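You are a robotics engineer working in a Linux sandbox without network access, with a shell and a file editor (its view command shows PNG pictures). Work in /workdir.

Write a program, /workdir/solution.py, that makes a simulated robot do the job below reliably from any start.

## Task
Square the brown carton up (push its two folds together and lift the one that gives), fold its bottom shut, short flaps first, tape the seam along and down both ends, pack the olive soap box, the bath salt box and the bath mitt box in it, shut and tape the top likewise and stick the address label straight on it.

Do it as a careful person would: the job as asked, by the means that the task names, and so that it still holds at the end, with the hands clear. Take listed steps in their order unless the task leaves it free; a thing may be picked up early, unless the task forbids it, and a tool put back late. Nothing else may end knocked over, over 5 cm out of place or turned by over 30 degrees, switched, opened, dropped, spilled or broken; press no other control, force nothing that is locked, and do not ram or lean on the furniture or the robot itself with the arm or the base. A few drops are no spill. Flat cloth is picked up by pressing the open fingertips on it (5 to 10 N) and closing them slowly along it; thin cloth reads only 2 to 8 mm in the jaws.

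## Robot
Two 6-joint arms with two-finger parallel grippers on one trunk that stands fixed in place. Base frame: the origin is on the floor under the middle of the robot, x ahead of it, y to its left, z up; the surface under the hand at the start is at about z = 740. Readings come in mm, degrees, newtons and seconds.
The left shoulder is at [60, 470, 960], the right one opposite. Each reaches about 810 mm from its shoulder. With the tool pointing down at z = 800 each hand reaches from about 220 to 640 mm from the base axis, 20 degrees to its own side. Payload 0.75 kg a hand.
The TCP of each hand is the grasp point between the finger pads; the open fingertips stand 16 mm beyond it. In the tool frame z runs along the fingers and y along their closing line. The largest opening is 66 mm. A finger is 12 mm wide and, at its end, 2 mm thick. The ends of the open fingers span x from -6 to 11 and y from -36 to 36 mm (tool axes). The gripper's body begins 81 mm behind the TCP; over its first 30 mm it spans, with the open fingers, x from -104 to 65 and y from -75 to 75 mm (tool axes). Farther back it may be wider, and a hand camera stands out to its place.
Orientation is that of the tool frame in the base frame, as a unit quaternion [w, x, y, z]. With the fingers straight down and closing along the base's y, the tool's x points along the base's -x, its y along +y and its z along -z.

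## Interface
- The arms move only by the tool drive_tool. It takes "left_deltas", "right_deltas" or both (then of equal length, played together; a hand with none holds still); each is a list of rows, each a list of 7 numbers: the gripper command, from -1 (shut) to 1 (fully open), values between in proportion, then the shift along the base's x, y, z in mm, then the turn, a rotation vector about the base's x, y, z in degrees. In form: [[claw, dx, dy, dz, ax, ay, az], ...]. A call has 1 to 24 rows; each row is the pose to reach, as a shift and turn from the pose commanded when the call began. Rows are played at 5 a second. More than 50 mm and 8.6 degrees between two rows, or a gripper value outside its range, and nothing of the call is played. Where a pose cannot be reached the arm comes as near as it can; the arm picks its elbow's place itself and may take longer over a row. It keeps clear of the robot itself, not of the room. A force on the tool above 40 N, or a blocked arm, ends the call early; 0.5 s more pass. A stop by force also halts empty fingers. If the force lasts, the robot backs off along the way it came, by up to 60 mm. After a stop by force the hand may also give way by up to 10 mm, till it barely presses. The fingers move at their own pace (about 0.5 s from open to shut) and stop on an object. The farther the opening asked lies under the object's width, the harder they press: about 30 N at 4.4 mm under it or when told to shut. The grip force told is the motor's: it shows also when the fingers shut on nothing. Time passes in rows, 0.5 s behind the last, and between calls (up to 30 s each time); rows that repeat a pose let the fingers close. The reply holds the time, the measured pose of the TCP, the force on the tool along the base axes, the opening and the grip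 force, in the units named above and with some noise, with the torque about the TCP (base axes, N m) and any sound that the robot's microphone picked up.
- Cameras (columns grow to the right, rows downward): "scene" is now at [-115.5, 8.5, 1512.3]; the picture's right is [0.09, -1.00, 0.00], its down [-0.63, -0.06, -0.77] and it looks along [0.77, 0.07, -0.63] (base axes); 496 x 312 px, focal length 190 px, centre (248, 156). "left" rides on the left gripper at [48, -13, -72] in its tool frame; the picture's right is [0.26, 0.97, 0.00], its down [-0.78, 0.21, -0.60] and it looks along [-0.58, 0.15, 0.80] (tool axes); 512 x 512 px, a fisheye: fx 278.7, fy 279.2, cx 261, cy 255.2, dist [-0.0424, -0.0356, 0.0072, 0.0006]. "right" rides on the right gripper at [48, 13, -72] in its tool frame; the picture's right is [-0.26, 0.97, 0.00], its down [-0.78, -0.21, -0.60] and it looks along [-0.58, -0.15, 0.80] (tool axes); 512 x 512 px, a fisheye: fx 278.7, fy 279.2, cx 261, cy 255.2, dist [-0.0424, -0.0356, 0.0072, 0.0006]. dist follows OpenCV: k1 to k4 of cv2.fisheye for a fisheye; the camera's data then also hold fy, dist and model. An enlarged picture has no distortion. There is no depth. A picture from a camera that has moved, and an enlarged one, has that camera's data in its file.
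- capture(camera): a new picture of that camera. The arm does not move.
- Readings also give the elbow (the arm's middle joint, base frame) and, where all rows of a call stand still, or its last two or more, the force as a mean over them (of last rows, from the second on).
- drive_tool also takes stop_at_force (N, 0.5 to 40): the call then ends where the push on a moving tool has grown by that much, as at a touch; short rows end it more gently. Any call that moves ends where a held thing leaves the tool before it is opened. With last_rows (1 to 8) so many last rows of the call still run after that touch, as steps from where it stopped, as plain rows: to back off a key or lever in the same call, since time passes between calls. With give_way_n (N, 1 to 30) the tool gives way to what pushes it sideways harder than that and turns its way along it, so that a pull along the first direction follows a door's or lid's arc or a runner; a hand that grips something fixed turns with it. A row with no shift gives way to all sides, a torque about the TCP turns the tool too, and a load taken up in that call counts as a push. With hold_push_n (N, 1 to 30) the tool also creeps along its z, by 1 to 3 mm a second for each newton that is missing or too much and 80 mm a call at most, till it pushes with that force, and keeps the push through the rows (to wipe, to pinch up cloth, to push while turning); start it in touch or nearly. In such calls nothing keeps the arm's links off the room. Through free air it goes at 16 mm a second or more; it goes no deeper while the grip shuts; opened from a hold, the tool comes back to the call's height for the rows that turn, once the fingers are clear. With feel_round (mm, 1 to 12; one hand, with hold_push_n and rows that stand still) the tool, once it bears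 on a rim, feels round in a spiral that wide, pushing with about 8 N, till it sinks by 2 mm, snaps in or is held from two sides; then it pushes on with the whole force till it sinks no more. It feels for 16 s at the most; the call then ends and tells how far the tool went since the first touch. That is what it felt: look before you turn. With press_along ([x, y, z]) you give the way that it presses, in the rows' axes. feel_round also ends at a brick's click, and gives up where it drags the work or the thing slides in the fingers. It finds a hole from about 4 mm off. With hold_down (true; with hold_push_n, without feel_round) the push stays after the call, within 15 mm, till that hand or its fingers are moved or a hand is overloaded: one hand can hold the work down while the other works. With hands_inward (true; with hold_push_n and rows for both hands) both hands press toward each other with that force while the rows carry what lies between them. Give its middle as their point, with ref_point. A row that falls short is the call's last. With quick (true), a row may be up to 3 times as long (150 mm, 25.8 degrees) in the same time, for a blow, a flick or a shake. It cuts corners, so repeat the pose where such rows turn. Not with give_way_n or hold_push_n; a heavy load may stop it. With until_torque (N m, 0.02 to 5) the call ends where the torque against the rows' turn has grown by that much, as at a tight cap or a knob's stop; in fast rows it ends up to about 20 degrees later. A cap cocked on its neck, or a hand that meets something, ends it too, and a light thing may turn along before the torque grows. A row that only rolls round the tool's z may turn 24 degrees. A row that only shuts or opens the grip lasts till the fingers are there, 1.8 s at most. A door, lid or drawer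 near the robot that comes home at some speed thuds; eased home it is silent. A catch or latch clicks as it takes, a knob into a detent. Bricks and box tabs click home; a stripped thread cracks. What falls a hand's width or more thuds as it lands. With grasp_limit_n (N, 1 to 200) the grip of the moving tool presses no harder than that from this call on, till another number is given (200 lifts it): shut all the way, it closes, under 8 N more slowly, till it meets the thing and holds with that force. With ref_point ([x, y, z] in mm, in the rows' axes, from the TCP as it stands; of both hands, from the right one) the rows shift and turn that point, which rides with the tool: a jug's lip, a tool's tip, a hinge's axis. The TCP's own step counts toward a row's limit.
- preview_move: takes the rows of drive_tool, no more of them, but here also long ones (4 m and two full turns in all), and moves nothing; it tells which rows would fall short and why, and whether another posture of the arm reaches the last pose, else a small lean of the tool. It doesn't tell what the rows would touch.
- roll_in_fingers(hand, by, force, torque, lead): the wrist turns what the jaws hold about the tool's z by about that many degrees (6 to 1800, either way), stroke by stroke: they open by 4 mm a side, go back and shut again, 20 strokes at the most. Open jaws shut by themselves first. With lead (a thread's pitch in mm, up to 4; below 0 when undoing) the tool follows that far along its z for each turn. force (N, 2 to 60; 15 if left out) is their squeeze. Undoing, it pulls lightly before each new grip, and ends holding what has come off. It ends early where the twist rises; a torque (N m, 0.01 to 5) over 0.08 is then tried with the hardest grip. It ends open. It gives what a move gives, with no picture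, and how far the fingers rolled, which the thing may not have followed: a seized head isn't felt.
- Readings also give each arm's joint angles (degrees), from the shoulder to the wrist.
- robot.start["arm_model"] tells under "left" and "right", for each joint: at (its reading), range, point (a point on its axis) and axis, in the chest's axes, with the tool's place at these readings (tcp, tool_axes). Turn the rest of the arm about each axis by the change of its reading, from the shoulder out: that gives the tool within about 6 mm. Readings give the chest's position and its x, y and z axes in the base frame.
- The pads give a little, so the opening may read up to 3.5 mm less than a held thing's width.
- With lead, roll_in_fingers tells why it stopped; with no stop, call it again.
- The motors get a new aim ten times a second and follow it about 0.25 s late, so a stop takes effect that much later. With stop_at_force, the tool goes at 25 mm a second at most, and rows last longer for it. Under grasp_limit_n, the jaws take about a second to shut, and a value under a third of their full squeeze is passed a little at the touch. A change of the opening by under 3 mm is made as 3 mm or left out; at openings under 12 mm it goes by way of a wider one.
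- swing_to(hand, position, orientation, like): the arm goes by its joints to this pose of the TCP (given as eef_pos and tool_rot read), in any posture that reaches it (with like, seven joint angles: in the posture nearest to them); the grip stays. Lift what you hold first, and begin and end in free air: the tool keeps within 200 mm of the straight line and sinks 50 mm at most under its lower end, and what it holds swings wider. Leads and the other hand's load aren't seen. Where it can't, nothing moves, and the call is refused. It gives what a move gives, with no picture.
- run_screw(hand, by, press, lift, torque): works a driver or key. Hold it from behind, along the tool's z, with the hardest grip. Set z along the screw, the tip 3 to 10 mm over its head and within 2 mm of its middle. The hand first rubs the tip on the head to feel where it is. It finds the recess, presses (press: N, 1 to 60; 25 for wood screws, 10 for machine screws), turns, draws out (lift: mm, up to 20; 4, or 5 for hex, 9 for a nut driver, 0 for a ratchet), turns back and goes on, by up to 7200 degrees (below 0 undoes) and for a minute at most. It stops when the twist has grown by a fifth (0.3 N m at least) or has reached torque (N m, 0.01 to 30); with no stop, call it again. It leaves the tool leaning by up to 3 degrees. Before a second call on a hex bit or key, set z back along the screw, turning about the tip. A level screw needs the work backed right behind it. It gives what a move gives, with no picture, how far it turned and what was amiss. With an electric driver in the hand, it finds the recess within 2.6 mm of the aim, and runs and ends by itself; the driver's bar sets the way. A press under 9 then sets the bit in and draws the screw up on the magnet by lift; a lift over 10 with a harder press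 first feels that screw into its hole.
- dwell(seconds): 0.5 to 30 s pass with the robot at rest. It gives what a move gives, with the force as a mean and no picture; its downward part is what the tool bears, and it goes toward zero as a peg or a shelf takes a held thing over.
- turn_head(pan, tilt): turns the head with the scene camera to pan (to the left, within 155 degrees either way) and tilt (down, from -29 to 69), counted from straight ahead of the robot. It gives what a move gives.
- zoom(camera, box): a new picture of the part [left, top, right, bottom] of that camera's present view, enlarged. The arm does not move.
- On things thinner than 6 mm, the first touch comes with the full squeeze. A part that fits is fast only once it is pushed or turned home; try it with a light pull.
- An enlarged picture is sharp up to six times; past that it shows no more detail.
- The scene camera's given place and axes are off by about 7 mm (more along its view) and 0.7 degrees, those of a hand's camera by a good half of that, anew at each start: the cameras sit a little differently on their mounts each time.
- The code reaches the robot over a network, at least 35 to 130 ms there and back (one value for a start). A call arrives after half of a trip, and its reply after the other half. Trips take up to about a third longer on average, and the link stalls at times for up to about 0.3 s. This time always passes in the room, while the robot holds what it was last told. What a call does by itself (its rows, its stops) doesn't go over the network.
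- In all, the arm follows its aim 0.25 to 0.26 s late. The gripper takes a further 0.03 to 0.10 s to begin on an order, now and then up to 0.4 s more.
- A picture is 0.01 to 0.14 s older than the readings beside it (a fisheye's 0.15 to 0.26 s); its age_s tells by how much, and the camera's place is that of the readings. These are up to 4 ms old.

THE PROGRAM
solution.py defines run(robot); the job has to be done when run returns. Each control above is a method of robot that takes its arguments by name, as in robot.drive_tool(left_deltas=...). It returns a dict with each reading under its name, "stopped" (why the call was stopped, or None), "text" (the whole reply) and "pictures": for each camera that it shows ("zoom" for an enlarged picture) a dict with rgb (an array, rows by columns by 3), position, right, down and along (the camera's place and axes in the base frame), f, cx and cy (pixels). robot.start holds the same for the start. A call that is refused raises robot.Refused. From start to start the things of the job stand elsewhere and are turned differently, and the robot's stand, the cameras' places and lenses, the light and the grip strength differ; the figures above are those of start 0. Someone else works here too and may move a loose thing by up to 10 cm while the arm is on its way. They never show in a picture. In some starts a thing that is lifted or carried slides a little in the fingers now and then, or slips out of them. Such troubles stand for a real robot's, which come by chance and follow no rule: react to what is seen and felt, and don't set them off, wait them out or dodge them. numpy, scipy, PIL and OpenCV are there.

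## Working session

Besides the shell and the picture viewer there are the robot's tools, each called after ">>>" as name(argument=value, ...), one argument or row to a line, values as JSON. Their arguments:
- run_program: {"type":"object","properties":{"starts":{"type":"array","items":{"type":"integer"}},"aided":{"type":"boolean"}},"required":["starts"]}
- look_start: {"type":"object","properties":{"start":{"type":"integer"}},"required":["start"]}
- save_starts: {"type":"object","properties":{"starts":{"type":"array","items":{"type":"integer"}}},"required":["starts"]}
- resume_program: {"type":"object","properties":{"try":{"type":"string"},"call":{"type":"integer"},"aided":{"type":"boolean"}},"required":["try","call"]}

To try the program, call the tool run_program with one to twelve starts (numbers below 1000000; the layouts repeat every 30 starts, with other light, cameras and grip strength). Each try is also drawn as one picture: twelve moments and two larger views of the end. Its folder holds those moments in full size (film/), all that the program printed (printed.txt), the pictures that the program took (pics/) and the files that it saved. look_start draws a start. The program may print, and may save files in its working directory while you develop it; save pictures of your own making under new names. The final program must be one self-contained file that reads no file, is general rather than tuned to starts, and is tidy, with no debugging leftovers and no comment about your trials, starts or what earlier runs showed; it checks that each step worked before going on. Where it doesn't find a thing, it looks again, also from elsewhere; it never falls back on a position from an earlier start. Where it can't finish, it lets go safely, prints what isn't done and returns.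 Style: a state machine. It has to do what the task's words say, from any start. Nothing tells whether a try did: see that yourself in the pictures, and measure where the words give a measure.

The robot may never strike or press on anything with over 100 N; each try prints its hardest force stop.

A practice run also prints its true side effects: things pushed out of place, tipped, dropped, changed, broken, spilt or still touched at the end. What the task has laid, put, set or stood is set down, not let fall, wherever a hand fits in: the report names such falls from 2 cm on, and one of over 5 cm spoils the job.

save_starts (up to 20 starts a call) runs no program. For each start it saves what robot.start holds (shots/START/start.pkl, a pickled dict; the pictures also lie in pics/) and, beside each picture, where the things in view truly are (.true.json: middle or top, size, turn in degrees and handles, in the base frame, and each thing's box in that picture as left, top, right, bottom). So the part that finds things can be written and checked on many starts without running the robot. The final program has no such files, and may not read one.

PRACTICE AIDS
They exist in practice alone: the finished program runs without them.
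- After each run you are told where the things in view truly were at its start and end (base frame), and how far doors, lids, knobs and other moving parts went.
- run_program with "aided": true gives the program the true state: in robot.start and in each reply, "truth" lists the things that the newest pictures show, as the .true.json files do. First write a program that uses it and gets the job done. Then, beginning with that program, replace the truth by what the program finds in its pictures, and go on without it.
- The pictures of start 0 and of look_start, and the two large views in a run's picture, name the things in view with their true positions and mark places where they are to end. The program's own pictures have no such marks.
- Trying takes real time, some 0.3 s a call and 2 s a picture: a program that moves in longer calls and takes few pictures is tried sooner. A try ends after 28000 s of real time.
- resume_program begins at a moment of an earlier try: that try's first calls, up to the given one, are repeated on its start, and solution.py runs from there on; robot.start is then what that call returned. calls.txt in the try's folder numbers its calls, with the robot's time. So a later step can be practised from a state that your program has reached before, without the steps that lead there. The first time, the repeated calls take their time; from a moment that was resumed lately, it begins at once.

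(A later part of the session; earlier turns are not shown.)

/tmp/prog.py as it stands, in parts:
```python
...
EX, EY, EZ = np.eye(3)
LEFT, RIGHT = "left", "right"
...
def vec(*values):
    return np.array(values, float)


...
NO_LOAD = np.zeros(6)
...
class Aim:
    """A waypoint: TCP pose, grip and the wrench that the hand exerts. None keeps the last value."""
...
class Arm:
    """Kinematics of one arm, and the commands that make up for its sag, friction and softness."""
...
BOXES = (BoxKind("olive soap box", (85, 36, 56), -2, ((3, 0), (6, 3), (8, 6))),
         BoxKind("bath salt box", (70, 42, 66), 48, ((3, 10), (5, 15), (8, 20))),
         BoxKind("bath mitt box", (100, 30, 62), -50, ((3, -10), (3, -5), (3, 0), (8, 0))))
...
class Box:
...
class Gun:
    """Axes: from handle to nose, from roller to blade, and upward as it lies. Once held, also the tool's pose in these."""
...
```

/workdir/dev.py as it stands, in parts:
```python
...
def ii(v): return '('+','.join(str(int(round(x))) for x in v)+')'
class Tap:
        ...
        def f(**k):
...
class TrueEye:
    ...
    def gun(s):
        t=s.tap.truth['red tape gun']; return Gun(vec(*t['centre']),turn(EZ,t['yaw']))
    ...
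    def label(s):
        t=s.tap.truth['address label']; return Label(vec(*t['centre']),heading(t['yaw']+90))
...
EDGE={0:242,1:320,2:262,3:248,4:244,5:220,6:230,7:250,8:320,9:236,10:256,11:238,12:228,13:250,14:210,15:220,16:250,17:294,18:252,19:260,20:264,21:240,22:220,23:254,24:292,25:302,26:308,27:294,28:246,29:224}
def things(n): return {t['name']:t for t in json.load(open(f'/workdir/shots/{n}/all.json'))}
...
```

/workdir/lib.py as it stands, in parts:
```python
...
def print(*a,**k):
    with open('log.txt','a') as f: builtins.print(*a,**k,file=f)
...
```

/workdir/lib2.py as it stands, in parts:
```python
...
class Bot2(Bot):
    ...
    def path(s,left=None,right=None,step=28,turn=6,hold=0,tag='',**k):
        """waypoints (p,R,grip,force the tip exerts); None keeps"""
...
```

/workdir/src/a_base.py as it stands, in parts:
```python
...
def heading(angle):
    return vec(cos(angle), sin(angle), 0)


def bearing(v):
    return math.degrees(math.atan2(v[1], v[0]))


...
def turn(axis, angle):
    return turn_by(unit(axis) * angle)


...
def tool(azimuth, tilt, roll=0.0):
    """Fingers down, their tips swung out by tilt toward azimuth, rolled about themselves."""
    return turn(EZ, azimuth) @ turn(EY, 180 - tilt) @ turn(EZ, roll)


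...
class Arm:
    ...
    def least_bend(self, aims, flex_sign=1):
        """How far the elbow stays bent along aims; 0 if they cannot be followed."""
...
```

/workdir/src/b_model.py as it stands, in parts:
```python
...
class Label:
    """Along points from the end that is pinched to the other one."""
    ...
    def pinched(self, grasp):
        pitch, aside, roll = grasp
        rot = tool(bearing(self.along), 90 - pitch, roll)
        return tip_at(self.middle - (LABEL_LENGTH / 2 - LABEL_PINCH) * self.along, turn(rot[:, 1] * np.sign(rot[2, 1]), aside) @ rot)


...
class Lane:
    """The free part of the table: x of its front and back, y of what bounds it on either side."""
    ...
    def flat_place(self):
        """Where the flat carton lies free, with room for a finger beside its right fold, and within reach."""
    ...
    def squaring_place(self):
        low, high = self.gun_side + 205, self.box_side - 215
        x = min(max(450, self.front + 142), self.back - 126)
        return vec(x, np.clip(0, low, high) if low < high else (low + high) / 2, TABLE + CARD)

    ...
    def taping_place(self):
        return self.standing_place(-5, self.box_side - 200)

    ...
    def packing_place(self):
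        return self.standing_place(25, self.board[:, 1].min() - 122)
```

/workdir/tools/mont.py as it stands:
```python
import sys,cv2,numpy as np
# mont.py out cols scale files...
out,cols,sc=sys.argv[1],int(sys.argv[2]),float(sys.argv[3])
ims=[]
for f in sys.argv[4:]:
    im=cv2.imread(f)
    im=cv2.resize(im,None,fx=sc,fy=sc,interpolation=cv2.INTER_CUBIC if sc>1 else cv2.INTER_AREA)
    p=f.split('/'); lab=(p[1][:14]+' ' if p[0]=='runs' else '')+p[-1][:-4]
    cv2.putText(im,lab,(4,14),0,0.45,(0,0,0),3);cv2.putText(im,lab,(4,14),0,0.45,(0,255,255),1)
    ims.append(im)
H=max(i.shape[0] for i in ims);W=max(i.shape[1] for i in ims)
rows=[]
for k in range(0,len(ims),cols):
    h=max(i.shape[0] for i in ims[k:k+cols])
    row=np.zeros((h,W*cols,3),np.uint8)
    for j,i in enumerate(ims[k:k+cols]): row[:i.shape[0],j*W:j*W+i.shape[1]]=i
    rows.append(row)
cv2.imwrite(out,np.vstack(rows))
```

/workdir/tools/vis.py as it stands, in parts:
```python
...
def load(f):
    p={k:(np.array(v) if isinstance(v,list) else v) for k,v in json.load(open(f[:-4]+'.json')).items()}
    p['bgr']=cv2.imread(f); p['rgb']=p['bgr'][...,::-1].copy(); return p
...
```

```bash
cd /workdir; cat dev.py; cat tools/dry2.py; cat tools/dryall.sh; cat solution.py; cat tools/last.sh; cat tools/vis.py
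```

```text
"""dev harness: builds the program from src/, logs, saves the job at each state, resumes"""
import sys,os,glob,pickle,types,builtins,traceback,re,json
import numpy as np
np.set_printoptions(precision=1,suppress=True,linewidth=200)
open('/tmp/prog.py','w').write(''.join(open(f).read() for f in sorted(glob.glob('/workdir/src/[a-z]_*.py'))))
def source(): return ''.join(open(f).read() for f in sorted(glob.glob('/workdir/src/[a-z]_*.py')))
M=types.ModuleType('prog'); sys.modules['prog']=M
exec(compile(source(),'/tmp/prog.py','exec'),M.__dict__)
from prog import *
def log(*a,**k):
    with open('log.txt','a') as f: builtins.print(*a,file=f,**k)
M.print=log
def ii(v): return '('+','.join(str(int(round(x))) for x in v)+')'
class Tap:
    live=None
    def __init__(s,robot): Tap.live=robot; s.n=0; s.truth={}; s.loud=False; s.rig=None; s.note(robot.start)
    @property
    def start(s): return Tap.live.start
    @property
    def Refused(s): return Tap.live.Refused
    def note(s,r):
        for t in r.get('truth') or []: s.truth[t['name']]=dict(t,call=s.n)
    def __getattr__(s,name):
        if name.startswith('__'): raise AttributeError(name)
        def f(**k):
            r=getattr(Tap.live,name)(**k); s.n+=1; s.note(r); s.last=r if 'left_eef_pos' in r else None
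            x=' | '.join(l[:200] for l in r['text'].split('\n') if l and not l.startswith(('stops so far','time_s','left_','right_','chest','head pan','left joints allow','right joints allow')))
            if name in('drive_tool','swing_to','dwell') and (s.loud or x):
                o=f'[{s.n}] {name[:5]}'
                for a in s.rig.arms:
                    if a.side+'_deltas' in k or k.get('hand')==a.side:
                        p=np.array(r[a.side+'_eef_pos']); o+=f" {a.side[0].upper()} p{ii(p)} e{np.round(p-a.aim.pos,1)} F{ii(r[a.side+'_force'])} w{r[a.side+'_width']:.1f}"
                log(o,x)
            return r
        return f
NAMES={FRONT:'front',RIGHT_WALL:'right',BACK:'back',LEFT_WALL:'left'}
def true_carton(tap,prior):
    T={k[13:]:t for k,t in tap.truth.items() if k.startswith('brown carton') and t['call']==tap.n}
    c=replace(prior,flaps=dict(prior.flaps))
    for w in ('left wall','right wall'):
        if w in T: c.shear=T[w]['now']
    if 'back wall' in T: c.shear=180-T['back wall']['now']
    obs=[]
    for w,n in NAMES.items():
        k=n+' wall' if w else ''
        if k in T: obs.append((w,None,np.array(T[k]['centre'],float)))
        for e,m in ((BOTTOM,'bottom'),(TOP,'top')):
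            t=T.get(f'{n} {m} flap')
            if t: c.flaps[w,e]=t['now']; obs.append((w,e,np.array(t['centre'],float)))
    def mk(x): return replace(c,origin=prior.origin+x[:3],axes=turn_by(x[3:])@prior.axes)
    def res(x):
        d=mk(x); o=[x*1e-3]
        for w,e,p in obs:
            if e is None: m,a,n=d.wall_frame(w); o.append(m+n*CARD/2-p)
            else: h,a,out,n=d.flap_frame((w,e)); o.append(h+out*FLAP/2+n*CARD/2-p)
        return np.concatenate(o)
    r=least_squares(res,np.zeros(6),loss='soft_l1',f_scale=1.5); d=mk(r.x); d.err=np.abs(r.fun).max(); d.seen=len(obs); return d
def show(c): return f"mid{ii(c.middle)} u{bearing(c.axes[:,0]):.0f} uz={np.degrees(np.arcsin(c.axes[2,0])):.0f} vz={np.degrees(np.arcsin(np.clip(c.axes[2,1],-1,1))):.0f} th={c.shear:.0f} B{ii([c.flaps[w,BOTTOM] for w in range(4)])} T{ii([c.flaps[w,TOP] for w in range(4)])}"
def proj(p,X):
    d=np.asarray(X,float)-p['position']; x,y,z=d@p['right'],d@p['down'],d@p['along']
    return np.stack([p['cx']+p['f']*x/z,p['cy']+p['f']*y/z],-1)
class TrueEye:
    def __init__(s,tap): s.tap=tap; s.last=None
    def survey(s):
        s.tap.turn_head(pan=0,tilt=50); s.cam={k:v for k,v in s.tap.capture(camera='scene')['pictures']['scene'].items() if k!='rgb'}
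    def zoom(s,X,half=250):
        c=proj(s.cam,X); h=half*s.cam['f']/((np.asarray(X)-s.cam['position'])@s.cam['along']); v=h*312/496
        c=np.clip(c,[h,v],[496-h,312-v])
        return s.tap.zoom(camera='scene',box=[int(c[0]-h),int(c[1]-v),int(c[0]+h),int(c[1]+v)])['pictures']['zoom']
    def flat_carton(s):
        T=s.tap.truth; yaw=T['brown carton inside']['yaw']
        c=vec(*T['brown carton']['centre']) if 'brown carton' in T else vec(*T['brown carton back wall']['centre'])-140*heading(yaw)
        s.last=Carton(vec(*c[:2],TABLE+CARD),turn(EZ,yaw)); return s.last
    def carton(s,prior,tag='look'):
        s.zoom(prior.middle,300); c=true_carton(s.tap,prior)
        for off,half in ((40*EZ,130),(60*EZ+60*EY,70),(60*EZ-60*EY,70)):
            if c.seen<3: s.zoom(prior.middle+off,half); d=true_carton(s.tap,c); c=d if d.seen>2 else c
        if 1: log(f'  {tag}[{s.tap.n}]',show(c),f'err {c.err:.0f} n{c.seen}')
        if tag=='look':
            k=int(np.argmax(np.abs(prior.axes[2]))); up=np.sign(prior.axes[2,k])*EZ
            ax=np.cross(c.axes[:,k],up); m=c.middle
            if norm(ax)>1e-9: c.axes=turn(ax,np.degrees(np.arcsin(min(1,norm(ax)))))@c.axes
            c.origin=c.origin+m-c.middle; c.origin[2]=prior.origin[2]; s.last=c
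        return c
    def note(s,tag): s.carton(s.last,tag)
    def gun(s):
        t=s.tap.truth['red tape gun']; return Gun(vec(*t['centre']),turn(EZ,t['yaw']))
    def note_gun(s,job,half=200):
        g,a=job.gun,job.right; G=a.rot@g.hand_rot.T; o=a.pos-G@g.hand_pos
        s.zoom(o+G@vec(80,-30,0),half); t=s.tap.truth['red tape gun']
        top,run,across=job.seam; d=o+G@ROLLER-top+103.5*run; log('  roller u,w,z',ii([d@run,d@across,d[2]]),f'lean {np.degrees(np.arcsin(-G[:,0]@run)):.0f}',end='')
        log(f"  gun[{s.tap.n}] true-believed in gun axes{ii(G.T@(vec(*t['centre'])-o))} yaw {t['yaw']} tilt {t.get('tilt')} w{a.width:.1f} q{ii(a.joints)}",[k for k,t in s.tap.truth.items() if 'tape' in k and 'gun' not in k and t['call']==s.tap.n])
    def box(s,kind):
        t=s.tap.truth[kind.name]; return Box(kind,vec(*t['centre'][:2],t['foot_top_z'][1]),t['yaw'])
    def note_box(s,job,box):
        s.zoom(job.carton.middle+40*EZ,170); t=s.tap.truth[box.kind.name]; top,run,across=job.seam; d=vec(*t['centre'])-job.carton.middle
        log('  box',t['call'],s.tap.n,'slot,w',ii([-d@run,d@across]),t['foot_top_z'],'yaw',round(wrap(t['yaw']-bearing(across),180)),'tilt',t['tilt'])
    def label(s):
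        t=s.tap.truth['address label']; return Label(vec(*t['centre']),heading(t['yaw']+90))
    def note_label(s,job):
        a=job.right; s.zoom(a.tip+30*a.rot[:,2] if a.pos[1]>-600 or a.pos[2]<1000 else job.carton.middle+50*EZ,120); s.tap.capture(camera='right'); t=s.tap.truth['address label']
        log('  label',t['call'],s.tap.n,t['centre'],'yaw',t['yaw'],'tilt',t['tilt'],t['foot_top_z'],'tip',ii(a.tip),'w',a.width)
    def lane(s):
        g=s.gun(); n=layout(g.origin)
        return Lane(EDGE[n],{5:545,11:595}.get(n,EDGE[n]+425),g,[s.box(k) for k in BOXES])
EDGE={0:242,1:320,2:262,3:248,4:244,5:220,6:230,7:250,8:320,9:236,10:256,11:238,12:228,13:250,14:210,15:220,16:250,17:294,18:252,19:260,20:264,21:240,22:220,23:254,24:292,25:302,26:308,27:294,28:246,29:224}
def things(n): return {t['name']:t for t in json.load(open(f'/workdir/shots/{n}/all.json'))}
def layout(gun): return min(range(30),key=lambda n:norm(vec(*things(n)['red tape gun']['centre'])-gun))
def go(robot,resume=None,until=None,loud=(),first=None,eye=TrueEye,fresh=0):
    """resume=(run prefix,call); stops before state until"""
    if resume:
        Tap.live=robot; saves=pickle.load(open(glob.glob(f'/workdir/runs/{resume[0]}*/state.pkl')[0],'rb'))
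        saves={k:v for k,v in saves.items() if k<=resume[1]}; job=pickle.loads(saves[resume[1]]); tap=job.rig.robot
        if first: job.state=first
        job.rig.__dict__.setdefault('rips',0); job.__dict__.setdefault('packed',[])
        if fresh:
            job.rig.read(robot.start); tap.n=fresh; tap.note(robot.start); saves={}
            for a in job.rig.arms:
                g,l=a.aim.grip,a.aim.load; a.adopt_reading(g)
        for a in job.rig.arms:
            if not hasattr(a,'commanded'): q=a.solve(*a.sent,a.planned); a.commanded=a.planned if q is None else q
    else:
        saves={}; tap=Tap(robot); job=Job(tap,eye(tap) if eye else None); tap.rig=job.rig
    try:
        while True:
            saves[tap.n]=pickle.dumps(job); pickle.dump(saves,open('state.pkl','wb')); log(f'== {job.state} @{tap.n}')
            if job.state is None or job.state==until: break
            tap.loud=job.state in loud or loud=='all'; job.step()
    except Exception as e:
        log('!!',repr(e),[f'{f.name}:{f.lineno}' for f in traceback.extract_tb(e.__traceback__)][2:])
    return job
def why(arm,aims,near=None):
    lo,hi=M.JOINT_LOW,M.JOINT_HIGH; M.JOINT_LOW,M.JOINT_HIGH=lo-999,hi+999; last=arm.aim
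    for a in aims:
        last=a.after(last); q=arm.solve(last.pos,last.rot,near); near=q if q is not None else near
        log('  ',arm.side[0],ii(last.pos),None if q is None else ii(q),f'gap {trunk_gap(last):.0f}')
    M.JOINT_LOW,M.JOINT_HIGH=lo,hi
M.why=why
"""kinematic dry run of the src/ program over starts: dry2.py start.. (U=state to stop at, V=1 to print the log)"""
import sys,os,pickle,glob,json; sys.path.insert(0,'/workdir')
import tempfile; os.chdir(tempfile.mkdtemp())
from dev import *
import dev
class Fake:
    class Refused(Exception): pass
    def __init__(s,st): s.start=st; s.rig=None
    def __getattr__(s,n):
        def f(**k):
            for key in ('left_deltas','right_deltas'):
                p=np.zeros(7)
                for r in k.get(key,[]):
                    if norm(np.array(r[1:4])-p[1:4])>50 or norm(turn_between(turn_by(p[4:]),turn_by(r[4:])))>8.6: log('!! ROW TOO LONG',key,np.round(np.array(r)-p,1))
                    p=np.array(r)
            r=dict(s.start,text='rip',stopped=None,truth=[]); r['pictures']=dict(s.start['pictures'],zoom=s.start['pictures']['scene']); return r
        return f
orig=Arm.read; cur=[]
def read(a,reply):
    if a.aim is None: return orig(a,reply)
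    a.pos,a.rot,a.joints=a.aim.pos,a.aim.rot,a.planned; a.width=(a.aim.grip+1)*33 if a.aim.grip>-1 else (20 if a.side=='right' and a.pos[1]<-150 and a.pos[2]<800 else 3.0)
    if cur and cur[0].state=='pack' and a.aim.grip==-1: a.width=BOXES[len(cur[0].packed)].size[1]-1
    a.worst=min(getattr(a,'worst',99),np.minimum(a.planned-JOINT_LOW,JOINT_HIGH-a.planned).min())
Arm.read=read
def td(j,arm,point,rot): j.rig.go(arm,tip_at(point,rot)); return point[2]
Job.touch_down=td
class DryEye(TrueEye):
    def carton(s,prior,tag=''): return prior
    def note(s,tag): pass
    def note_box(s,*a): pass
    def note_label(s,*a): pass
    def note_gun(s,job,half=0): log('  gun q',ii(job.right.planned),'gap',round(trunk_gap(job.right.aim)))
def grid(x,y,z): return np.array([(a,b,c) for a in x for b in y for c in z],float)
L=np.linspace
def hand_points(arm,aim):
    h=(aim.grip+1)*16.5 if aim.grip>-1 else 0; sg=arm.sign
    P=[grid((-6-t*20,6+t*24),(-h-2-t*32,-h,h,h+2+t*32),(-97*t,)) for t in L(0,1,7)]
    P+=[grid(L(-28,28,3),L(-66,66,7),(-97,-135)),grid(L(-104,-55,3),(-22,0,22),(-97,-145)),grid((38,65),(0,26*sg),(-80,-105)),grid((-35,0,35),(-35,0,35),(-160,-190,-216))]
    return aim.pos+(np.vstack(P)+(0,0,TIP))@aim.rot.T
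GUNP=np.vstack([[ROLL+52.5*heading(a)+z*EZ for a in range(0,360,20) for z in(-26,26)],grid(L(-153,-35,5),(-29,-7),(-15,15)),grid((125,150),(-63,-25),(-29,26))])
def boxdist(P,c,size,yaw):
    q=np.abs((P-c)@turn(EZ,yaw))-np.asarray(size)/2; return np.min(np.linalg.norm(np.maximum(q,0),axis=1)+np.minimum(q.max(1),0))
def obstacles(j):
    T=j.eye.tap.truth; o={}
    for k in BOXES:
        if k not in j.packed: t=T[k.name]; o[k.name[-8:-4]]=lambda P,t=t:boxdist(P,vec(*t['centre']),t['size'],t['yaw'])
    g=T['red tape gun']; G=turn(EZ,g['yaw']); gc=vec(*g['centre'])
    def gun(P):
        Q=(P-gc)@G; r=np.maximum(np.hypot(*(Q-ROLL)[:,:2].T)-52.5,np.abs(Q[:,2])-29).min()
        return min(r,boxdist(Q,vec(-94,-18,0),(118,22,30),0),boxdist(Q,vec(120,-35,0),(60,56,58),0))
    o['gun']=gun; l=T['address label']; o['feed']=lambda P:boxdist(P,vec(*l['centre'][:2],777)+38*heading(l['yaw']+90),(120,118,75),l['yaw'])
    f=[t for k,t in T.items() if t.get('size',[0])[0]==420]; f=f[0] if f else dict(centre=(j.lane.back+96 if j.lane else 800,0,0),yaw=-90,size=(900,))
    def leaf(P):
        Q=(P-vec(*f['centre'][:2],740))@turn(EZ,f['yaw']+90); return np.maximum.reduce([(-96+Q[:,2]*0.364-Q[:,0])*0.94,np.abs(Q[:,1])-f['size'][0]/2,Q[:,2]-265]).min()
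    o['leaf']=leaf; return o
def check(tag,P,skip=()):
    for k,f in obstacles(cur[0]).items():
        if k not in skip: key=tag+'>'+k; low[key]=min(low.get(key,999),f(P))
def carton_points(c):
    P=[]
    for w in range(4):
        m,a,n=c.wall_frame(w); P+=[m+a*i+c.axes[:,1]*k+n*CARD for i in L(-.5,.5,9) for k in L(-48,48,4)]
        for e in (BOTTOM,TOP):
            h,a,o,n=c.flap_frame((w,e)); P+=[h+a*i+o*k+n*CARD for i in L(-.5,.5,9) for k in (35,70)]
    return np.array(P)
adv=Arm.advance; low={}
def advance(a,aim,q=None):
    r=adv(a,aim,q); k=a.side[0]; low[k]=min(low.get(k,999),a.planned[2]); low['gap']=min(low.get('gap',999),trunk_gap(aim))
    if cur:
        j=cur[0]; held=k=='r' and j.gun is not None and ('tape' in j.state or 'gun' in j.state)
        P=hand_points(a,aim); check(k,P,['gun']*held+['feed']*(j.state=='take_label')+([BOXES[len(j.packed)].name[-8:-4]] if j.state=='pack' else []))
        low[k+'>table']=min(low.get(k+'>table',999),P[28+28:,2].min()-740)
        o=j.left if k=='r' else j.right; low['hands']=min(low.get('hands',999),np.linalg.norm(P[:,None]-hand_points(o,o.aim),axis=2).min())
        if held and j.gun.hand_pos is not None and aim.grip==-1:
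            G=aim.rot@j.gun.hand_rot.T; Q=aim.pos+(GUNP-j.gun.hand_pos)@G.T; check('G',Q,['gun'])
            if 'gun' in j.state: low['G>carton']=min(low.get('G>carton',999),np.linalg.norm(Q[:,None]-j.cp,axis=2).min())
        if 'gun' in j.state and k=='r': low['r>carton']=min(low.get('r>carton',999),np.linalg.norm(P[:,None]-j.cp,axis=2).min())
    return r
Arm.advance=advance
stp=Job.step
def step(j):
    cur[:]=[j]; low.clear(); name=j.state; j.cp=carton_points(j.carton) if j.carton else None; stp(j)
    if name!='survey': check('C',carton_points(j.carton))
    if name=='square': check('C',carton_points(replace(j.carton,shear=135)))
    bad=[f'{k}{v:.0f}' for k,v in low.items() if v<(7.5 if k=='gap' else 10 if len(k)>1 else 55 if k=='r' and ('gun' in name or 'tape' in name) else 48)]
    if bad: log('!!',name,*bad)
Job.step=step
for st_no in map(int,sys.argv[1:]):
    open('log.txt','w').close()
    st=pickle.load(open(f'/workdir/shots/{st_no}/start.pkl','rb')); st['truth']=json.load(open(f'/workdir/shots/{st_no}/all.json'))
    job=go(Fake(st),eye=DryEye,until=os.environ.get('U'))
    Z=open('log.txt').read().strip().split('\n')
    if os.environ.get('V'): print('\n'.join(Z))
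    else: print(st_no,[l for l in Z if l.startswith('==')][-1],*[l[2:200]+';' for l in Z if l.startswith('!!')][:12])
#!/bin/bash
cd /workdir; OMP_NUM_THREADS=1 python3 tools/dry2.py $(seq 0 14) > /tmp/d1 & OMP_NUM_THREADS=1 python3 tools/dry2.py $(seq 15 29) > /tmp/d2; wait; cat /tmp/d1 /tmp/d2 | sed 's/== None @[0-9]*//' | cut -c1-260
import sys; sys.path.insert(0,'/workdir')
from dev import *
def run(robot):
    s=go(robot,resume=('069',389),loud='all')
#!/bin/bash
# last.sh cols scale [pattern] : print log + montage of newest run
R=$(ls -dt runs/*/ | head -1); R=${R%/}; rm -f v/a.png
echo $R; cut -c1-${W:-220} $R/log.txt | tail -${N:-60}
F=$(ls $R/pics/*.png 2>/dev/null| grep -v '/000_' | grep -E "${3:-zoom|left|right}")
[ -n "$F" ] && python3 tools/mont.py v/a.png ${1:-3} ${2:-1} $F
import sys; sys.path.insert(0,'/workdir')
from lib import *
import cv2,json
from builtins import print
def load(f):
    p={k:(np.array(v) if isinstance(v,list) else v) for k,v in json.load(open(f[:-4]+'.json')).items()}
    p['bgr']=cv2.imread(f); p['rgb']=p['bgr'][...,::-1].copy(); return p
def rect(p,O,a,b,w,h,res=0.4,grid=20):
    """plane through O; picture right=a, up=b"""
    xs=np.arange(-w/2,w/2,res); ys=np.arange(h/2,-h/2,-res); X,Y=np.meshgrid(xs,ys)
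    uv=proj(p,O+X[...,None]*a+Y[...,None]*b).astype(np.float32)-0.5
    im=cv2.remap(p['bgr'],uv[...,0],uv[...,1],cv2.INTER_CUBIC); o=im.copy()
    if grid:
        for x in np.arange(-(w//2//grid)*grid,w/2,grid):
            c=int((x+w/2)/res); cv2.line(o,(c,0),(c,len(ys)),(255,255,0),1); cv2.putText(im,str(int(x)),(c+1,len(ys)-4),0,0.35,(0,255,255))
        for y in np.arange(-(h//2//grid)*grid,h/2,grid):
            r=int((h/2-y)/res); cv2.line(o,(0,r),(len(xs),r),(255,255,0),1); cv2.putText(im,str(int(y)),(1,r-2),0,0.35,(0,255,255))
        im=cv2.addWeighted(im,0.75,o,0.25,0)
    return im
```

```bash
cd /workdir; time bash tools/dryall.sh
```

```text
0   raise_flap r>table6;  fold_short_flaps r>gun8;
1 
2 
3 
4   fold_short_flaps r>gun8;
5 == raise_flap @15  slide_flat C>leaf4;  slide_flat C>leaf4;  Trouble("the work is out of the left arm's reach") ['step:652', 'raise_flap:735', 'choose:625'];
6   take_gun gap4;  return_gun gap4;  take_gun gap4;  return_gun gap4;
7   take_gun r>carton10;  fold_short_flaps r>gun8;  take_gun r>carton9;  return_gun r>carton10;
8   take_gun G>feed4;  return_gun G>feed4;  turn_over l>mitt4;  take_gun G>feed4;  return_gun G>feed4;
9 
10   open_carton r>gun10;  fold_short_flaps r>gun8;
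11   open_carton r>gun10;  turn_over l>mitt4;
12 
13 
14   open_carton r>gun9;
15 == take_label @315  take_gun G>leaf3;  return_gun G>leaf3;  take_gun G>leaf3;  return_gun G>leaf3;  Trouble('the label is out of reach') ['step:652', 'take_label:1222'];
16 
17   pack l>salt9;
18   open_carton r>gun-12;  return_gun r>carton8;  fold_short_flaps r>gun8;
19 
20 
21 == take_label @315  tape_last_end r53;  fold_short_flaps r>gun8;  Trouble('the label is out of reach') ['step:652', 'take_label:1222'];
22 == take_label @315  fold_short_flaps r>gun8;  Trouble('the label is out of reach') ['step:652', 'take_label:1222'];
23   open_carton r>gun3;
24   take_gun r54;  tape_last_end r53;  cut_tape r54;  pack l>salt8;  fold_short_flaps r>gun1;
25 
26 
27   take_gun r53;  tape_last_end r53;  cut_tape r53;  fold_short_flaps r>gun1;
28 
29 == raise_flap @15  Trouble("the work is out of the left arm's reach") ['step:652', 'raise_flap:735', 'choose:625'];
real	1m33.081s
user	2m36.026s
sys	0m13.577s
```

```bash
cd /workdir; cat > /tmp/t1.py <<'E'
import sys; sys.path.insert(0,'/workdir')
from dev import *
for n in range(30):
    T=things(n); g=T['red tape gun']; gun=Gun(vec(*g['centre']),turn(EZ,g['yaw']))
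    boxes=[Box(k,vec(*T[k.name]['centre'][:2],T[k.name]['foot_top_z'][1]),T[k.name]['yaw']) for k in BOXES]
    L=Lane(EDGE[n],{5:545,11:595}.get(n,EDGE[n]+425),gun,boxes); f=L.flat_place()
    l=T['address label']; c=T.get('brown carton') or T['brown carton inside']
    print(n,'edge',EDGE[n],'flat',ii(f.origin[:2]),round(bearing(f.axes[:,0])),'from',ii(c['centre'][:2]),T['brown carton inside']['yaw'],'gun',ii(gun.origin[:2]),g['yaw'],'label',ii(l['centre'][:2]),l['yaw'],'box_side',round(L.box_side),'tape',ii(L.taping_place()[0][:2]),'pack',ii(L.packing_place()[0][:2]),'sq',ii(L.squaring_place()[:2]))
E
python3 /tmp/t1.py
```

```text
0 edge 242 flat (450,192) -90 from (391,262) -69.0 gun (424,-161) 1.0 label (409,-316) -117.0 box_side 440 tape (360,31) pack (360,31) sq (450,105)
1 edge 320 flat (460,72) -90 from (513,124) -95.0 gun (531,-242) -1.0 label (478,-431) -99.0 box_side 317 tape (406,-28) pack (406,2) sq (462,23)Traceback (most recent call last):
  File "/tmp/t1.py", line 8, in <module>
    print(n,'edge',EDGE[n],'flat',ii(f.origin[:2]),round(bearing(f.axes[:,0])),'from',ii(c['centre'][:2]),T['brown carton inside']['yaw'],'gun',ii(gun.origin[:2]),g['yaw'],'label',ii(l['centre'][:2]),l['yaw'],'box_side',round(L.box_side),'tape',ii(L.taping_place()[0][:2]),'pack',ii(L.packing_place()[0][:2]),'sq',ii(L.squaring_place()[:2]))
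                                                                                         ~^^^^^^^^^^
KeyError: 'centre'
```

```bash
cd /workdir; python3 tools/mont.py v/a.png 2 1.6 shots/5/pics/*scene.png shots/29/pics/*scene.png shots/18/pics/*scene.png shots/15/pics/*scene.png; ls shots/5 shots/5/pics; python3 -c "
import json
for t in json.load(open('shots/5/all.json')): print(t)"
```

```text
shots/5:
all.json
pics
start.pkl

shots/5/pics:
000_left.json
000_left.png
000_left.true.json
000_right.json
000_right.png
000_right.true.json
000_scene.json
000_scene.png
000_scene.true.json
{'name': 'brown carton', 'centre': [410.0, 78.0, 742.0], 'size': [200.0, 96.0, 4.0], 'yaw': -97.0, 'tilt': 0, 'foot_top_z': [740.0, 743.0], 'box': [114, 74, 133, 131]}
{'name': 'olive soap box', 'centre': [419.0, 434.0, 776.0], 'size': [85.0, 36.0, 56.0], 'yaw': 142.0, 'tilt': 0, 'foot_top_z': [748.0, 804.0], 'box': [248, 96, 320, 157]}
{'name': 'brown carton inside', 'top': [368.0, 83.0, 813.0], 'size': [188.0, 128.0], 'yaw': -97.0}
{'name': 'bath salt box', 'centre': [339.0, 397.0, 781.0], 'size': [70.0, 42.0, 66.0], 'yaw': 142.0, 'tilt': 0, 'foot_top_z': [748.0, 814.0], 'box': [233, 39, 305, 94]}
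{'name': 'bath mitt box', 'centre': [319.0, 314.0, 779.0], 'size': [100.0, 30.0, 62.0], 'yaw': 142.0, 'tilt': 0, 'foot_top_z': [748.0, 810.0], 'box': [165, 13, 249, 79]}
{'name': 'address label', 'centre': [405.0, -412.0, 815.0], 'size': [60.0, 90.0, 0.0], 'yaw': -83.0, 'tilt': 0, 'foot_top_z': [814.0, 816.0]}
{'name': 'brown carton back bottom flap', 'centre': [310.0, -51.0, 751.0], 'handles': [[279.0, -80.0, 751.0]], 'moves': 'turns', 'axis': [-0.12, -0.99, 0.0], 'pivot': [346.0, -56.0, 751.0], 'now': 0.0, 'shut_open': [90.0, 0.0], 'box': [0, 9, 110, 120]}
{'name': 'brown carton back wall', 'centre': [394.0, -61.0, 751.0], 'moves': 'turns', 'axis': [-0.99, 0.12, 0.0], 'pivot': [382.0, -161.0, 749.0], 'now': 178.0, 'shut_open': [90.0, 0.0], 'box': [-10, 33, 101, 162]}
{'name': 'brown carton front bottom flap', 'centre': [327.0, 88.0, 742.0], 'handles': [[303.0, 123.0, 742.0]], 'moves': 'turns', 'axis': [0.12, 0.99, 0.0], 'pivot': [362.0, 83.0, 742.0], 'now': 0.0, 'shut_open': [90.0, 0.0], 'box': [50, 14, 156, 106]}
{'name': 'brown carton back top flap', 'centre': [477.0, -71.0, 751.0], 'handles': [[504.0, -74.0, 751.0]], 'moves': 'turns', 'axis': [0.12, 0.99, 0.0], 'pivot': [441.0, -67.0, 751.0], 'now': 0.0, 'shut_open': [90.0, 0.0], 'box': [-4, 83, 79, 181]}
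{'name': 'brown carton left bottom flap', 'centre': [334.0, 117.0, 748.0], 'handles': [[304.0, 98.0, 749.0]], 'moves': 'turns', 'axis': [-0.12, -0.99, 0.03], 'pivot': [370.0, 113.0, 748.0], 'now': 0.0, 'shut_open': [90.0, 0.0], 'box': [51, 16, 154, 107]}
{'name': 'brown carton left wall', 'centre': [413.0, 108.0, 748.0], 'moves': 'turns', 'axis': [-0.99, 0.12, 0.0], 'pivot': [405.0, 38.0, 749.0], 'now': 2.0, 'shut_open': [90.0, 0.0], 'box': [45, 51, 141, 150]}
{'name': 'brown carton front top flap', 'centre': [493.0, 68.0, 742.0], 'handles': [[520.0, 65.0, 742.0]], 'moves': 'turns', 'axis': [-0.12, -0.99, 0.0], 'pivot': [458.0, 72.0, 742.0], 'now': 0.0, 'shut_open': [90.0, 0.0], 'box': [47, 102, 124, 180]}
{'name': 'brown carton left top flap', 'centre': [493.0, 98.0, 748.0], 'handles': [[520.0, 95.0, 748.0]], 'moves': 'turns', 'axis': [0.12, 0.99, -0.03], 'pivot': [457.0, 102.0, 748.0], 'now': 0.0, 'shut_open': [90.0, 0.0], 'box': [48, 101, 124, 179]}
{'name': 'red tape gun', 'centre': [424.0, -241.0, 769.0], 'size': [307.0, 125.0, 58.0], 'yaw': 3.0, 'tilt': 0, 'foot_top_z': [740.0, 798.0], 'handles': [[331.0, -263.0, 769.0]], 'box': [-18, 86, 32, 186]}
{'name': 'carton leaflet', 'centre': [638.0, 124.0, 873.0], 'size': [420.0, 193.0, 265.0], 'yaw': -90.0, 'tilt': 0, 'foot_top_z': [740.0, 1005.0], 'box': [18, 124, 206, 379]}
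```

View /workdir/v/a.png

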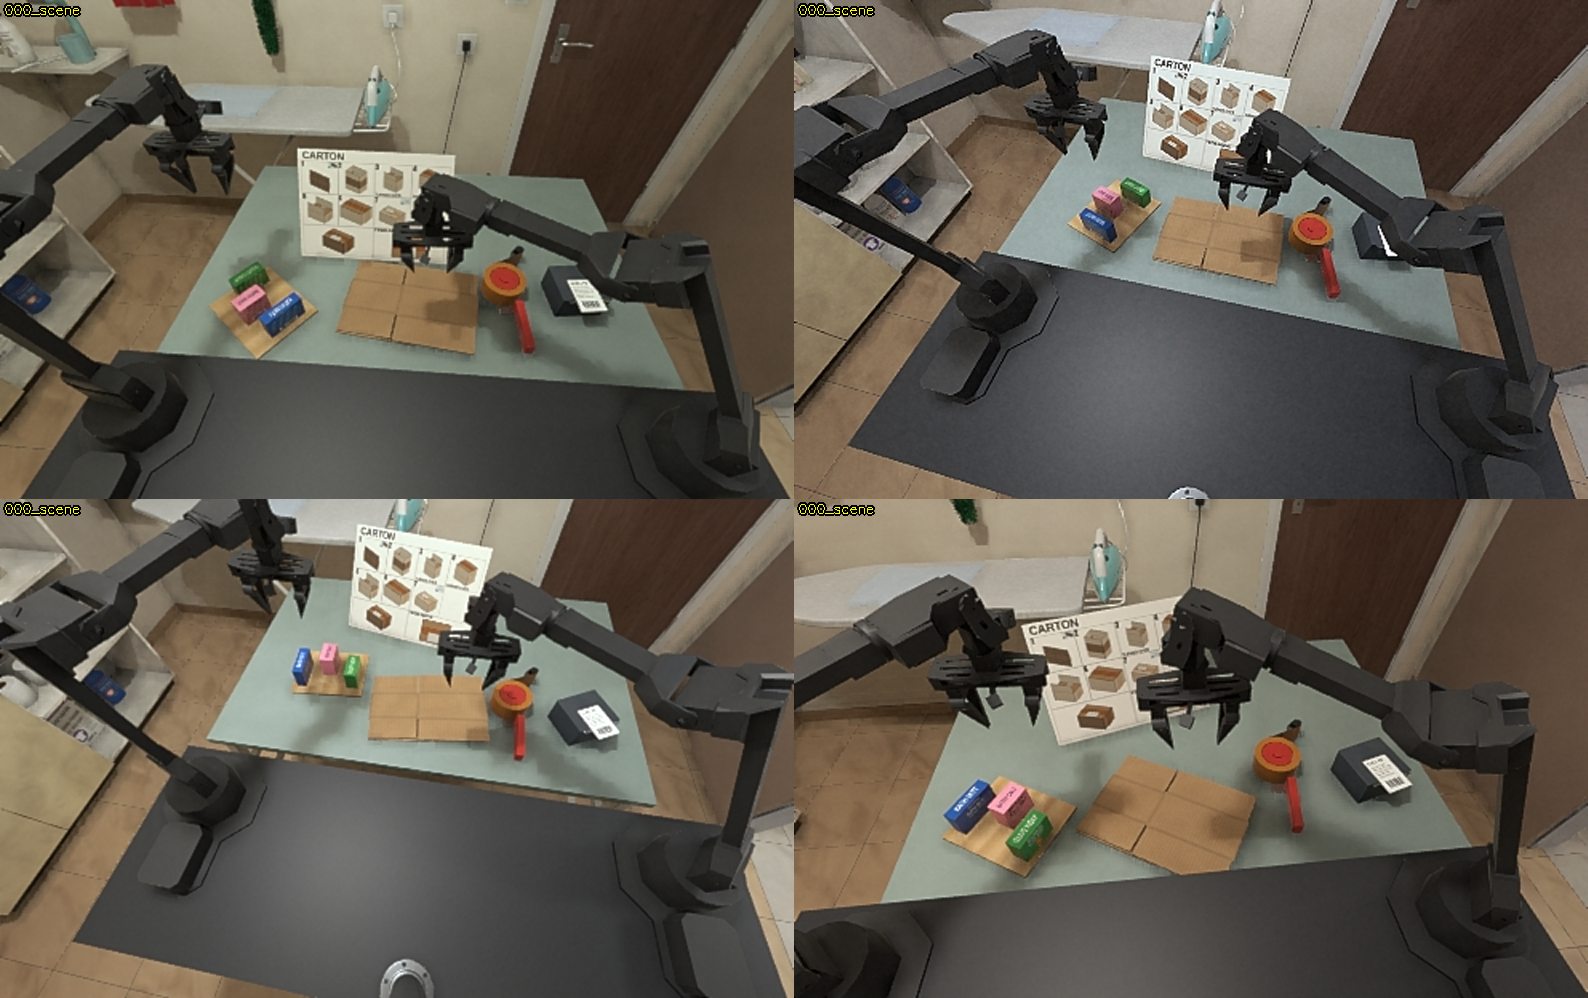

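```bash
cd /workdir; sed -i "s/c=T.get('brown carton') or T\['brown carton inside'\]/c=T.get('brown carton') or dict(centre=vec(*T['brown carton back wall']['centre'])-140*heading(T['brown carton inside']['yaw']))/" /tmp/t1.py; python3 /tmp/t1.py
```

```text
0 edge 242 flat (450,192) -90 from (391,262) -69.0 gun (424,-161) 1.0 label (409,-316) -117.0 box_side 440 tape (360,31) pack (360,31) sq (450,105)
1 edge 320 flat (460,72) -90 from (513,124) -95.0 gun (531,-242) -1.0 label (478,-431) -99.0 box_side 317 tape (406,-28) pack (406,2) sq (462,23)
2 edge 262 flat (450,42) -90 from (478,76) -108.0 gun (479,-286) -3.0 label (467,-453) -77.0 box_side 242 tape (360,-5) pack (360,25) sq (450,0)
3 edge 248 flat (450,42) -90 from (482,24) -89.0 gun (432,-338) -8.0 label (475,-552) -69.0 box_side 220 tape (360,-5) pack (360,25) sq (450,0)
4 edge 244 flat (450,144) -90 from (388,116) -79.0 gun (483,-173) 3.0 label (424,-371) -83.0 box_side 381 tape (360,19) pack (360,25) sq (450,94)
5 edge 220 flat (420,90) -90 from (410,78) -97.0 gun (424,-241) 3.0 label (405,-412) -83.0 box_side 271 tape (360,-5) pack (360,25) sq (419,26)
6 edge 230 flat (450,48) -90 from (372,64) -96.0 gun (420,-310) 0.0 label (432,-455) -90.0 box_side 262 tape (360,-5) pack (360,25) sq (450,0)
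7 edge 250 flat (450,144) -90 from (480,144) -90.0 gun (497,-172) -4.0 label (435,-373) -91.0 box_side 397 tape (360,20) pack (360,25) sq (450,91)
8 edge 320 flat (460,6) -90 from (515,-15) -108.0 gun (489,-354) -11.0 label (525,-557) -70.0 box_side 154 tape (406,-46) pack (406,-2) sq (462,-61)
9 edge 236 flat (450,24) -90 from (454,-33) -72.0 gun (433,-336) -14.0 label (462,-558) -67.0 box_side 165 tape (360,-35) pack (360,18) sq (450,-50)
10 edge 256 flat (450,186) -90 from (433,193) -76.0 gun (425,-163) -2.0 label (432,-325) -81.0 box_side 472 tape (360,29) pack (360,29) sq (450,101)
11 edge 238 flat (440,60) -90 from (461,47) -91.0 gun (432,-284) 5.0 label (454,-458) -83.0 box_side 194 tape (360,-6) pack (360,25) sq (450,-18)
12 edge 228 flat (450,54) -90 from (385,28) -84.0 gun (446,-283) -7.0 label (405,-483) -67.0 box_side 214 tape (360,-5) pack (360,25) sq (450,-1)
13 edge 250 flat (450,120) -90 from (436,119) -77.0 gun (443,-224) 3.0 label (424,-429) -87.0 box_side 296 tape (360,-5) pack (360,25) sq (450,43)
14 edge 210 flat (450,114) -90 from (399,88) -86.0 gun (426,-241) 10.0 label (406,-430) -78.0 box_side 247 tape (360,-5) pack (360,25) sq (450,30)
15 edge 220 flat (450,60) -90 from (392,48) -119.0 gun (432,-284) -8.0 label (373,-499) -74.0 box_side 237 tape (360,-5) pack (360,25) sq (450,0)
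16 edge 250 flat (450,42) -90 from (400,15) -64.0 gun (441,-326) -11.0 label (439,-510) -118.0 box_side 223 tape (360,-5) pack (360,25) sq (450,0)
17 edge 294 flat (450,78) -90 from (486,79) -92.0 gun (496,-234) -4.0 label (466,-434) -78.0 box_side 288 tape (380,-15) pack (380,15) sq (450,29)
18 edge 252 flat (450,120) -90 from (450,112) -83.0 gun (464,-197) -2.0 label (424,-397) -62.0 box_side 262 tape (360,-5) pack (360,25) sq (450,57)
19 edge 260 flat (450,90) -90 from (434,193) -85.0 gun (464,-230) 2.0 label (473,-387) -96.0 box_side 372 tape (360,-5) pack (360,25) sq (450,37)
20 edge 264 flat (450,48) -90 from (404,80) -71.0 gun (465,-269) 1.0 label (429,-452) -120.0 box_side 244 tape (360,-5) pack (360,25) sq (450,0)
21 edge 240 flat (450,168) -94 from (430,230) -128.0 gun (447,-149) -4.0 label (383,-322) -90.0 box_side 469 tape (360,43) pack (360,43) sq (450,114)
22 edge 220 flat (450,132) -94 from (403,146) -94.0 gun (445,-190) 8.0 label (365,-369) -95.0 box_side 350 tape (360,2) pack (360,25) sq (450,80)
23 edge 254 flat (450,102) -94 from (453,92) -92.0 gun (429,-237) 4.0 label (428,-436) -76.0 box_side 250 tape (360,-5) pack (360,25) sq (450,31)
24 edge 292 flat (450,180) -90 from (504,166) -135.0 gun (494,-141) 7.0 label (517,-326) -109.0 box_side 381 tape (378,51) pack (378,51) sq (450,128)
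25 edge 302 flat (450,0) -90 from (462,-38) -113.0 gun (538,-379) -3.0 label (522,-546) -88.0 box_side 174 tape (388,-26) pack (388,-6) sq (450,-41)
26 edge 308 flat (450,90) -90 from (482,113) -81.0 gun (527,-228) 0.0 label (474,-440) -84.0 box_side 271 tape (394,-22) pack (394,8) sq (450,38)
27 edge 294 flat (450,180) -90 from (497,167) -85.0 gun (512,-141) 10.0 label (506,-309) -102.0 box_side 378 tape (380,51) pack (380,51) sq (450,130)
28 edge 246 flat (450,108) -90 from (464,84) -98.0 gun (454,-230) 7.0 label (443,-411) -89.0 box_side 320 tape (360,-5) pack (360,25) sq (450,39)
29 edge 224 flat (440,132) -94 from (415,122) -91.0 gun (427,-205) 12.0 label (449,-388) -80.0 box_side 282 tape (360,-5) pack (360,25) sq (450,67)
```

```bash
cd /workdir; cat > /tmp/t2.py <<'E'
import sys,os; sys.path.insert(0,'/workdir'); os.chdir('/tmp')
from dev import *
import dev; dev.log=print
a=Arm(RIGHT); a.aim=Aim(vec(300,-400,1000),tool(0,0),1,NO_LOAD)
def route(label,grasp,pull):
    pinch=label.pinched(grasp); back=pinch.pos-25*label.along
    return [Aim(back+6*EZ,pinch.rot),Aim(pinch.pos),Aim(pinch.pos-pull*label.along+14*EZ),Aim(pinch.pos-(pull-10)*label.along+80*EZ)]
for n in (15,21,22,12,5,14,0):
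    t=things(n)['address label']; l=Label(vec(*t['centre']),heading(t['yaw']+90))
    g=things(n)['red tape gun']; gun=Gun(vec(*g['centre']),turn(EZ,g['yaw']))
    y=max(25,gun.origin[1]+192); run=heading(150+.06*y); across=np.cross(run,EZ); top=vec(360,y,846)
    place=Label(top-36*across-20*run,-run)
    ok=[]
    for p in (25,33,42,50,58):
      for s in (-40,-30,-18,0,18,25,32,42):
        for r in (90,-90):
          for sg in (1,-1):
            g=(p,s,r); laid=place.pinched(g)
            b1=a.least_bend(route(l,g,72),sg); b2=max(a.least_bend([replace(laid,pos=laid.pos+90*EZ),laid,Aim(laid.pos-25*place.along+8*EZ)],s2) for s2 in (1,-1))
            if b1>0: ok.append(f'{p},{s},{r},{sg}:{b2:.0f}')
    print(n,[o for o in ok if not o.endswith(':0')][:40], len(ok))
E
python3 /tmp/t2.py
```

```text
15 ['58,0,90,1:49', '58,0,-90,-1:49', '58,18,90,1:78', '58,18,-90,-1:78', '58,25,90,1:86', '58,25,-90,-1:86', '58,32,90,1:94', '58,32,90,-1:94', '58,32,-90,1:94', '58,32,-90,-1:94', '58,42,90,1:104', '58,42,90,-1:104', '58,42,-90,1:104', '58,42,-90,-1:104'] 14
21 ['58,0,90,-1:39', '58,0,-90,1:39'] 4
22 [] 0
12 ['33,18,90,1:77', '33,18,90,-1:77', '33,18,-90,1:77', '33,18,-90,-1:77', '42,0,90,1:49', '42,0,90,-1:49', '42,0,-90,1:49', '42,0,-90,-1:49', '42,18,90,1:77', '42,18,90,-1:77', '42,18,-90,1:77', '42,18,-90,-1:77', '42,25,90,1:86', '42,25,90,-1:86', '42,25,-90,1:86', '42,25,-90,-1:86', '42,32,90,1:94', '42,32,90,-1:94', '42,32,-90,1:94', '42,32,-90,-1:94', '42,42,90,1:104', '42,42,90,-1:104', '42,42,-90,1:104', '42,42,-90,-1:104', '50,0,90,1:49', '50,0,90,-1:49', '50,0,-90,1:49', '50,0,-90,-1:49', '50,18,90,1:78', '50,18,90,-1:78', '50,18,-90,1:78', '50,18,-90,-1:78', '50,25,90,1:86', '50,25,90,-1:86', '50,25,-90,1:86', '50,25,-90,-1:86', '50,32,90,1:94', '50,32,90,-1:94',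 '50,32,-90,1:94', '50,32,-90,-1:94'] 91
5 ['42,32,90,1:94', '42,32,90,-1:94', '42,32,-90,1:94', '42,32,-90,-1:94', '42,42,90,1:104', '42,42,90,-1:104', '42,42,-90,1:104', '42,42,-90,-1:104', '50,0,90,-1:49', '50,0,-90,-1:49', '50,18,90,1:78', '50,18,-90,-1:78', '50,25,90,1:86', '50,25,-90,-1:86', '50,32,90,1:94', '50,32,-90,-1:94', '50,42,90,1:104', '50,42,90,-1:104', '50,42,-90,1:104', '50,42,-90,-1:104', '58,18,90,1:78', '58,18,-90,-1:78', '58,25,90,1:86', '58,25,-90,-1:86', '58,32,90,1:94', '58,32,-90,-1:94', '58,42,90,1:104', '58,42,-90,-1:104'] 44
14 ['42,18,90,1:77', '42,18,90,-1:77', '42,18,-90,1:77', '42,18,-90,-1:77', '42,25,90,1:86', '42,25,90,-1:86', '42,25,-90,1:86', '42,25,-90,-1:86', '42,32,90,1:94', '42,32,90,-1:94', '42,32,-90,1:94', '42,32,-90,-1:94', '42,42,90,1:104', '42,42,90,-1:104', '42,42,-90,1:104', '42,42,-90,-1:104', '50,0,90,-1:49', '50,0,-90,-1:49', '50,18,90,1:78', '50,18,-90,-1:78', '50,25,90,1:86', '50,25,-90,-1:86', '50,32,90,1:94', '50,32,90,-1:94', '50,32,-90,1:94', '50,32,-90,-1:94', '50,42,90,1:104', '50,42,90,-1:104', '50,42,-90,1:104', '50,42,-90,-1:104', '58,18,90,1:78', '58,18,-90,-1:78', '58,25,90,1:86', '58,25,-90,-1:86', '58,32,90,1:94', '58,32,-90,-1:94', '58,42,90,1:104', '58,42,-90,-1:104'] 62
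0 ['25,0,90,1:42', '25,0,90,-1:42', '25,0,-90,1:42', '25,0,-90,-1:42', '33,0,90,1:45', '33,0,90,-1:45', '33,0,-90,1:45', '33,0,-90,-1:45', '42,0,90,1:46', '42,0,90,-1:46', '42,0,-90,1:46', '42,0,-90,-1:46', '42,18,90,1:76', '42,18,90,-1:76', '42,18,-90,1:76', '42,18,-90,-1:76', '50,0,90,1:46', '50,0,90,-1:46', '50,0,-90,1:46', '50,0,-90,-1:46', '50,18,90,1:76', '50,18,90,-1:76', '50,18,-90,1:76', '50,18,-90,-1:76', '50,25,90,1:85', '50,25,90,-1:85', '50,25,-90,1:85', '50,25,-90,-1:85', '50,32,90,1:93', '50,32,90,-1:93', '50,32,-90,1:93', '50,32,-90,-1:93', '50,42,90,-1:103', '50,42,-90,-1:103', '58,0,90,1:46', '58,0,90,-1:46', '58,0,-90,1:46', '58,0,-90,-1:46', '58,18,90,1:76', '58,18,90,-1:76'] 110
```

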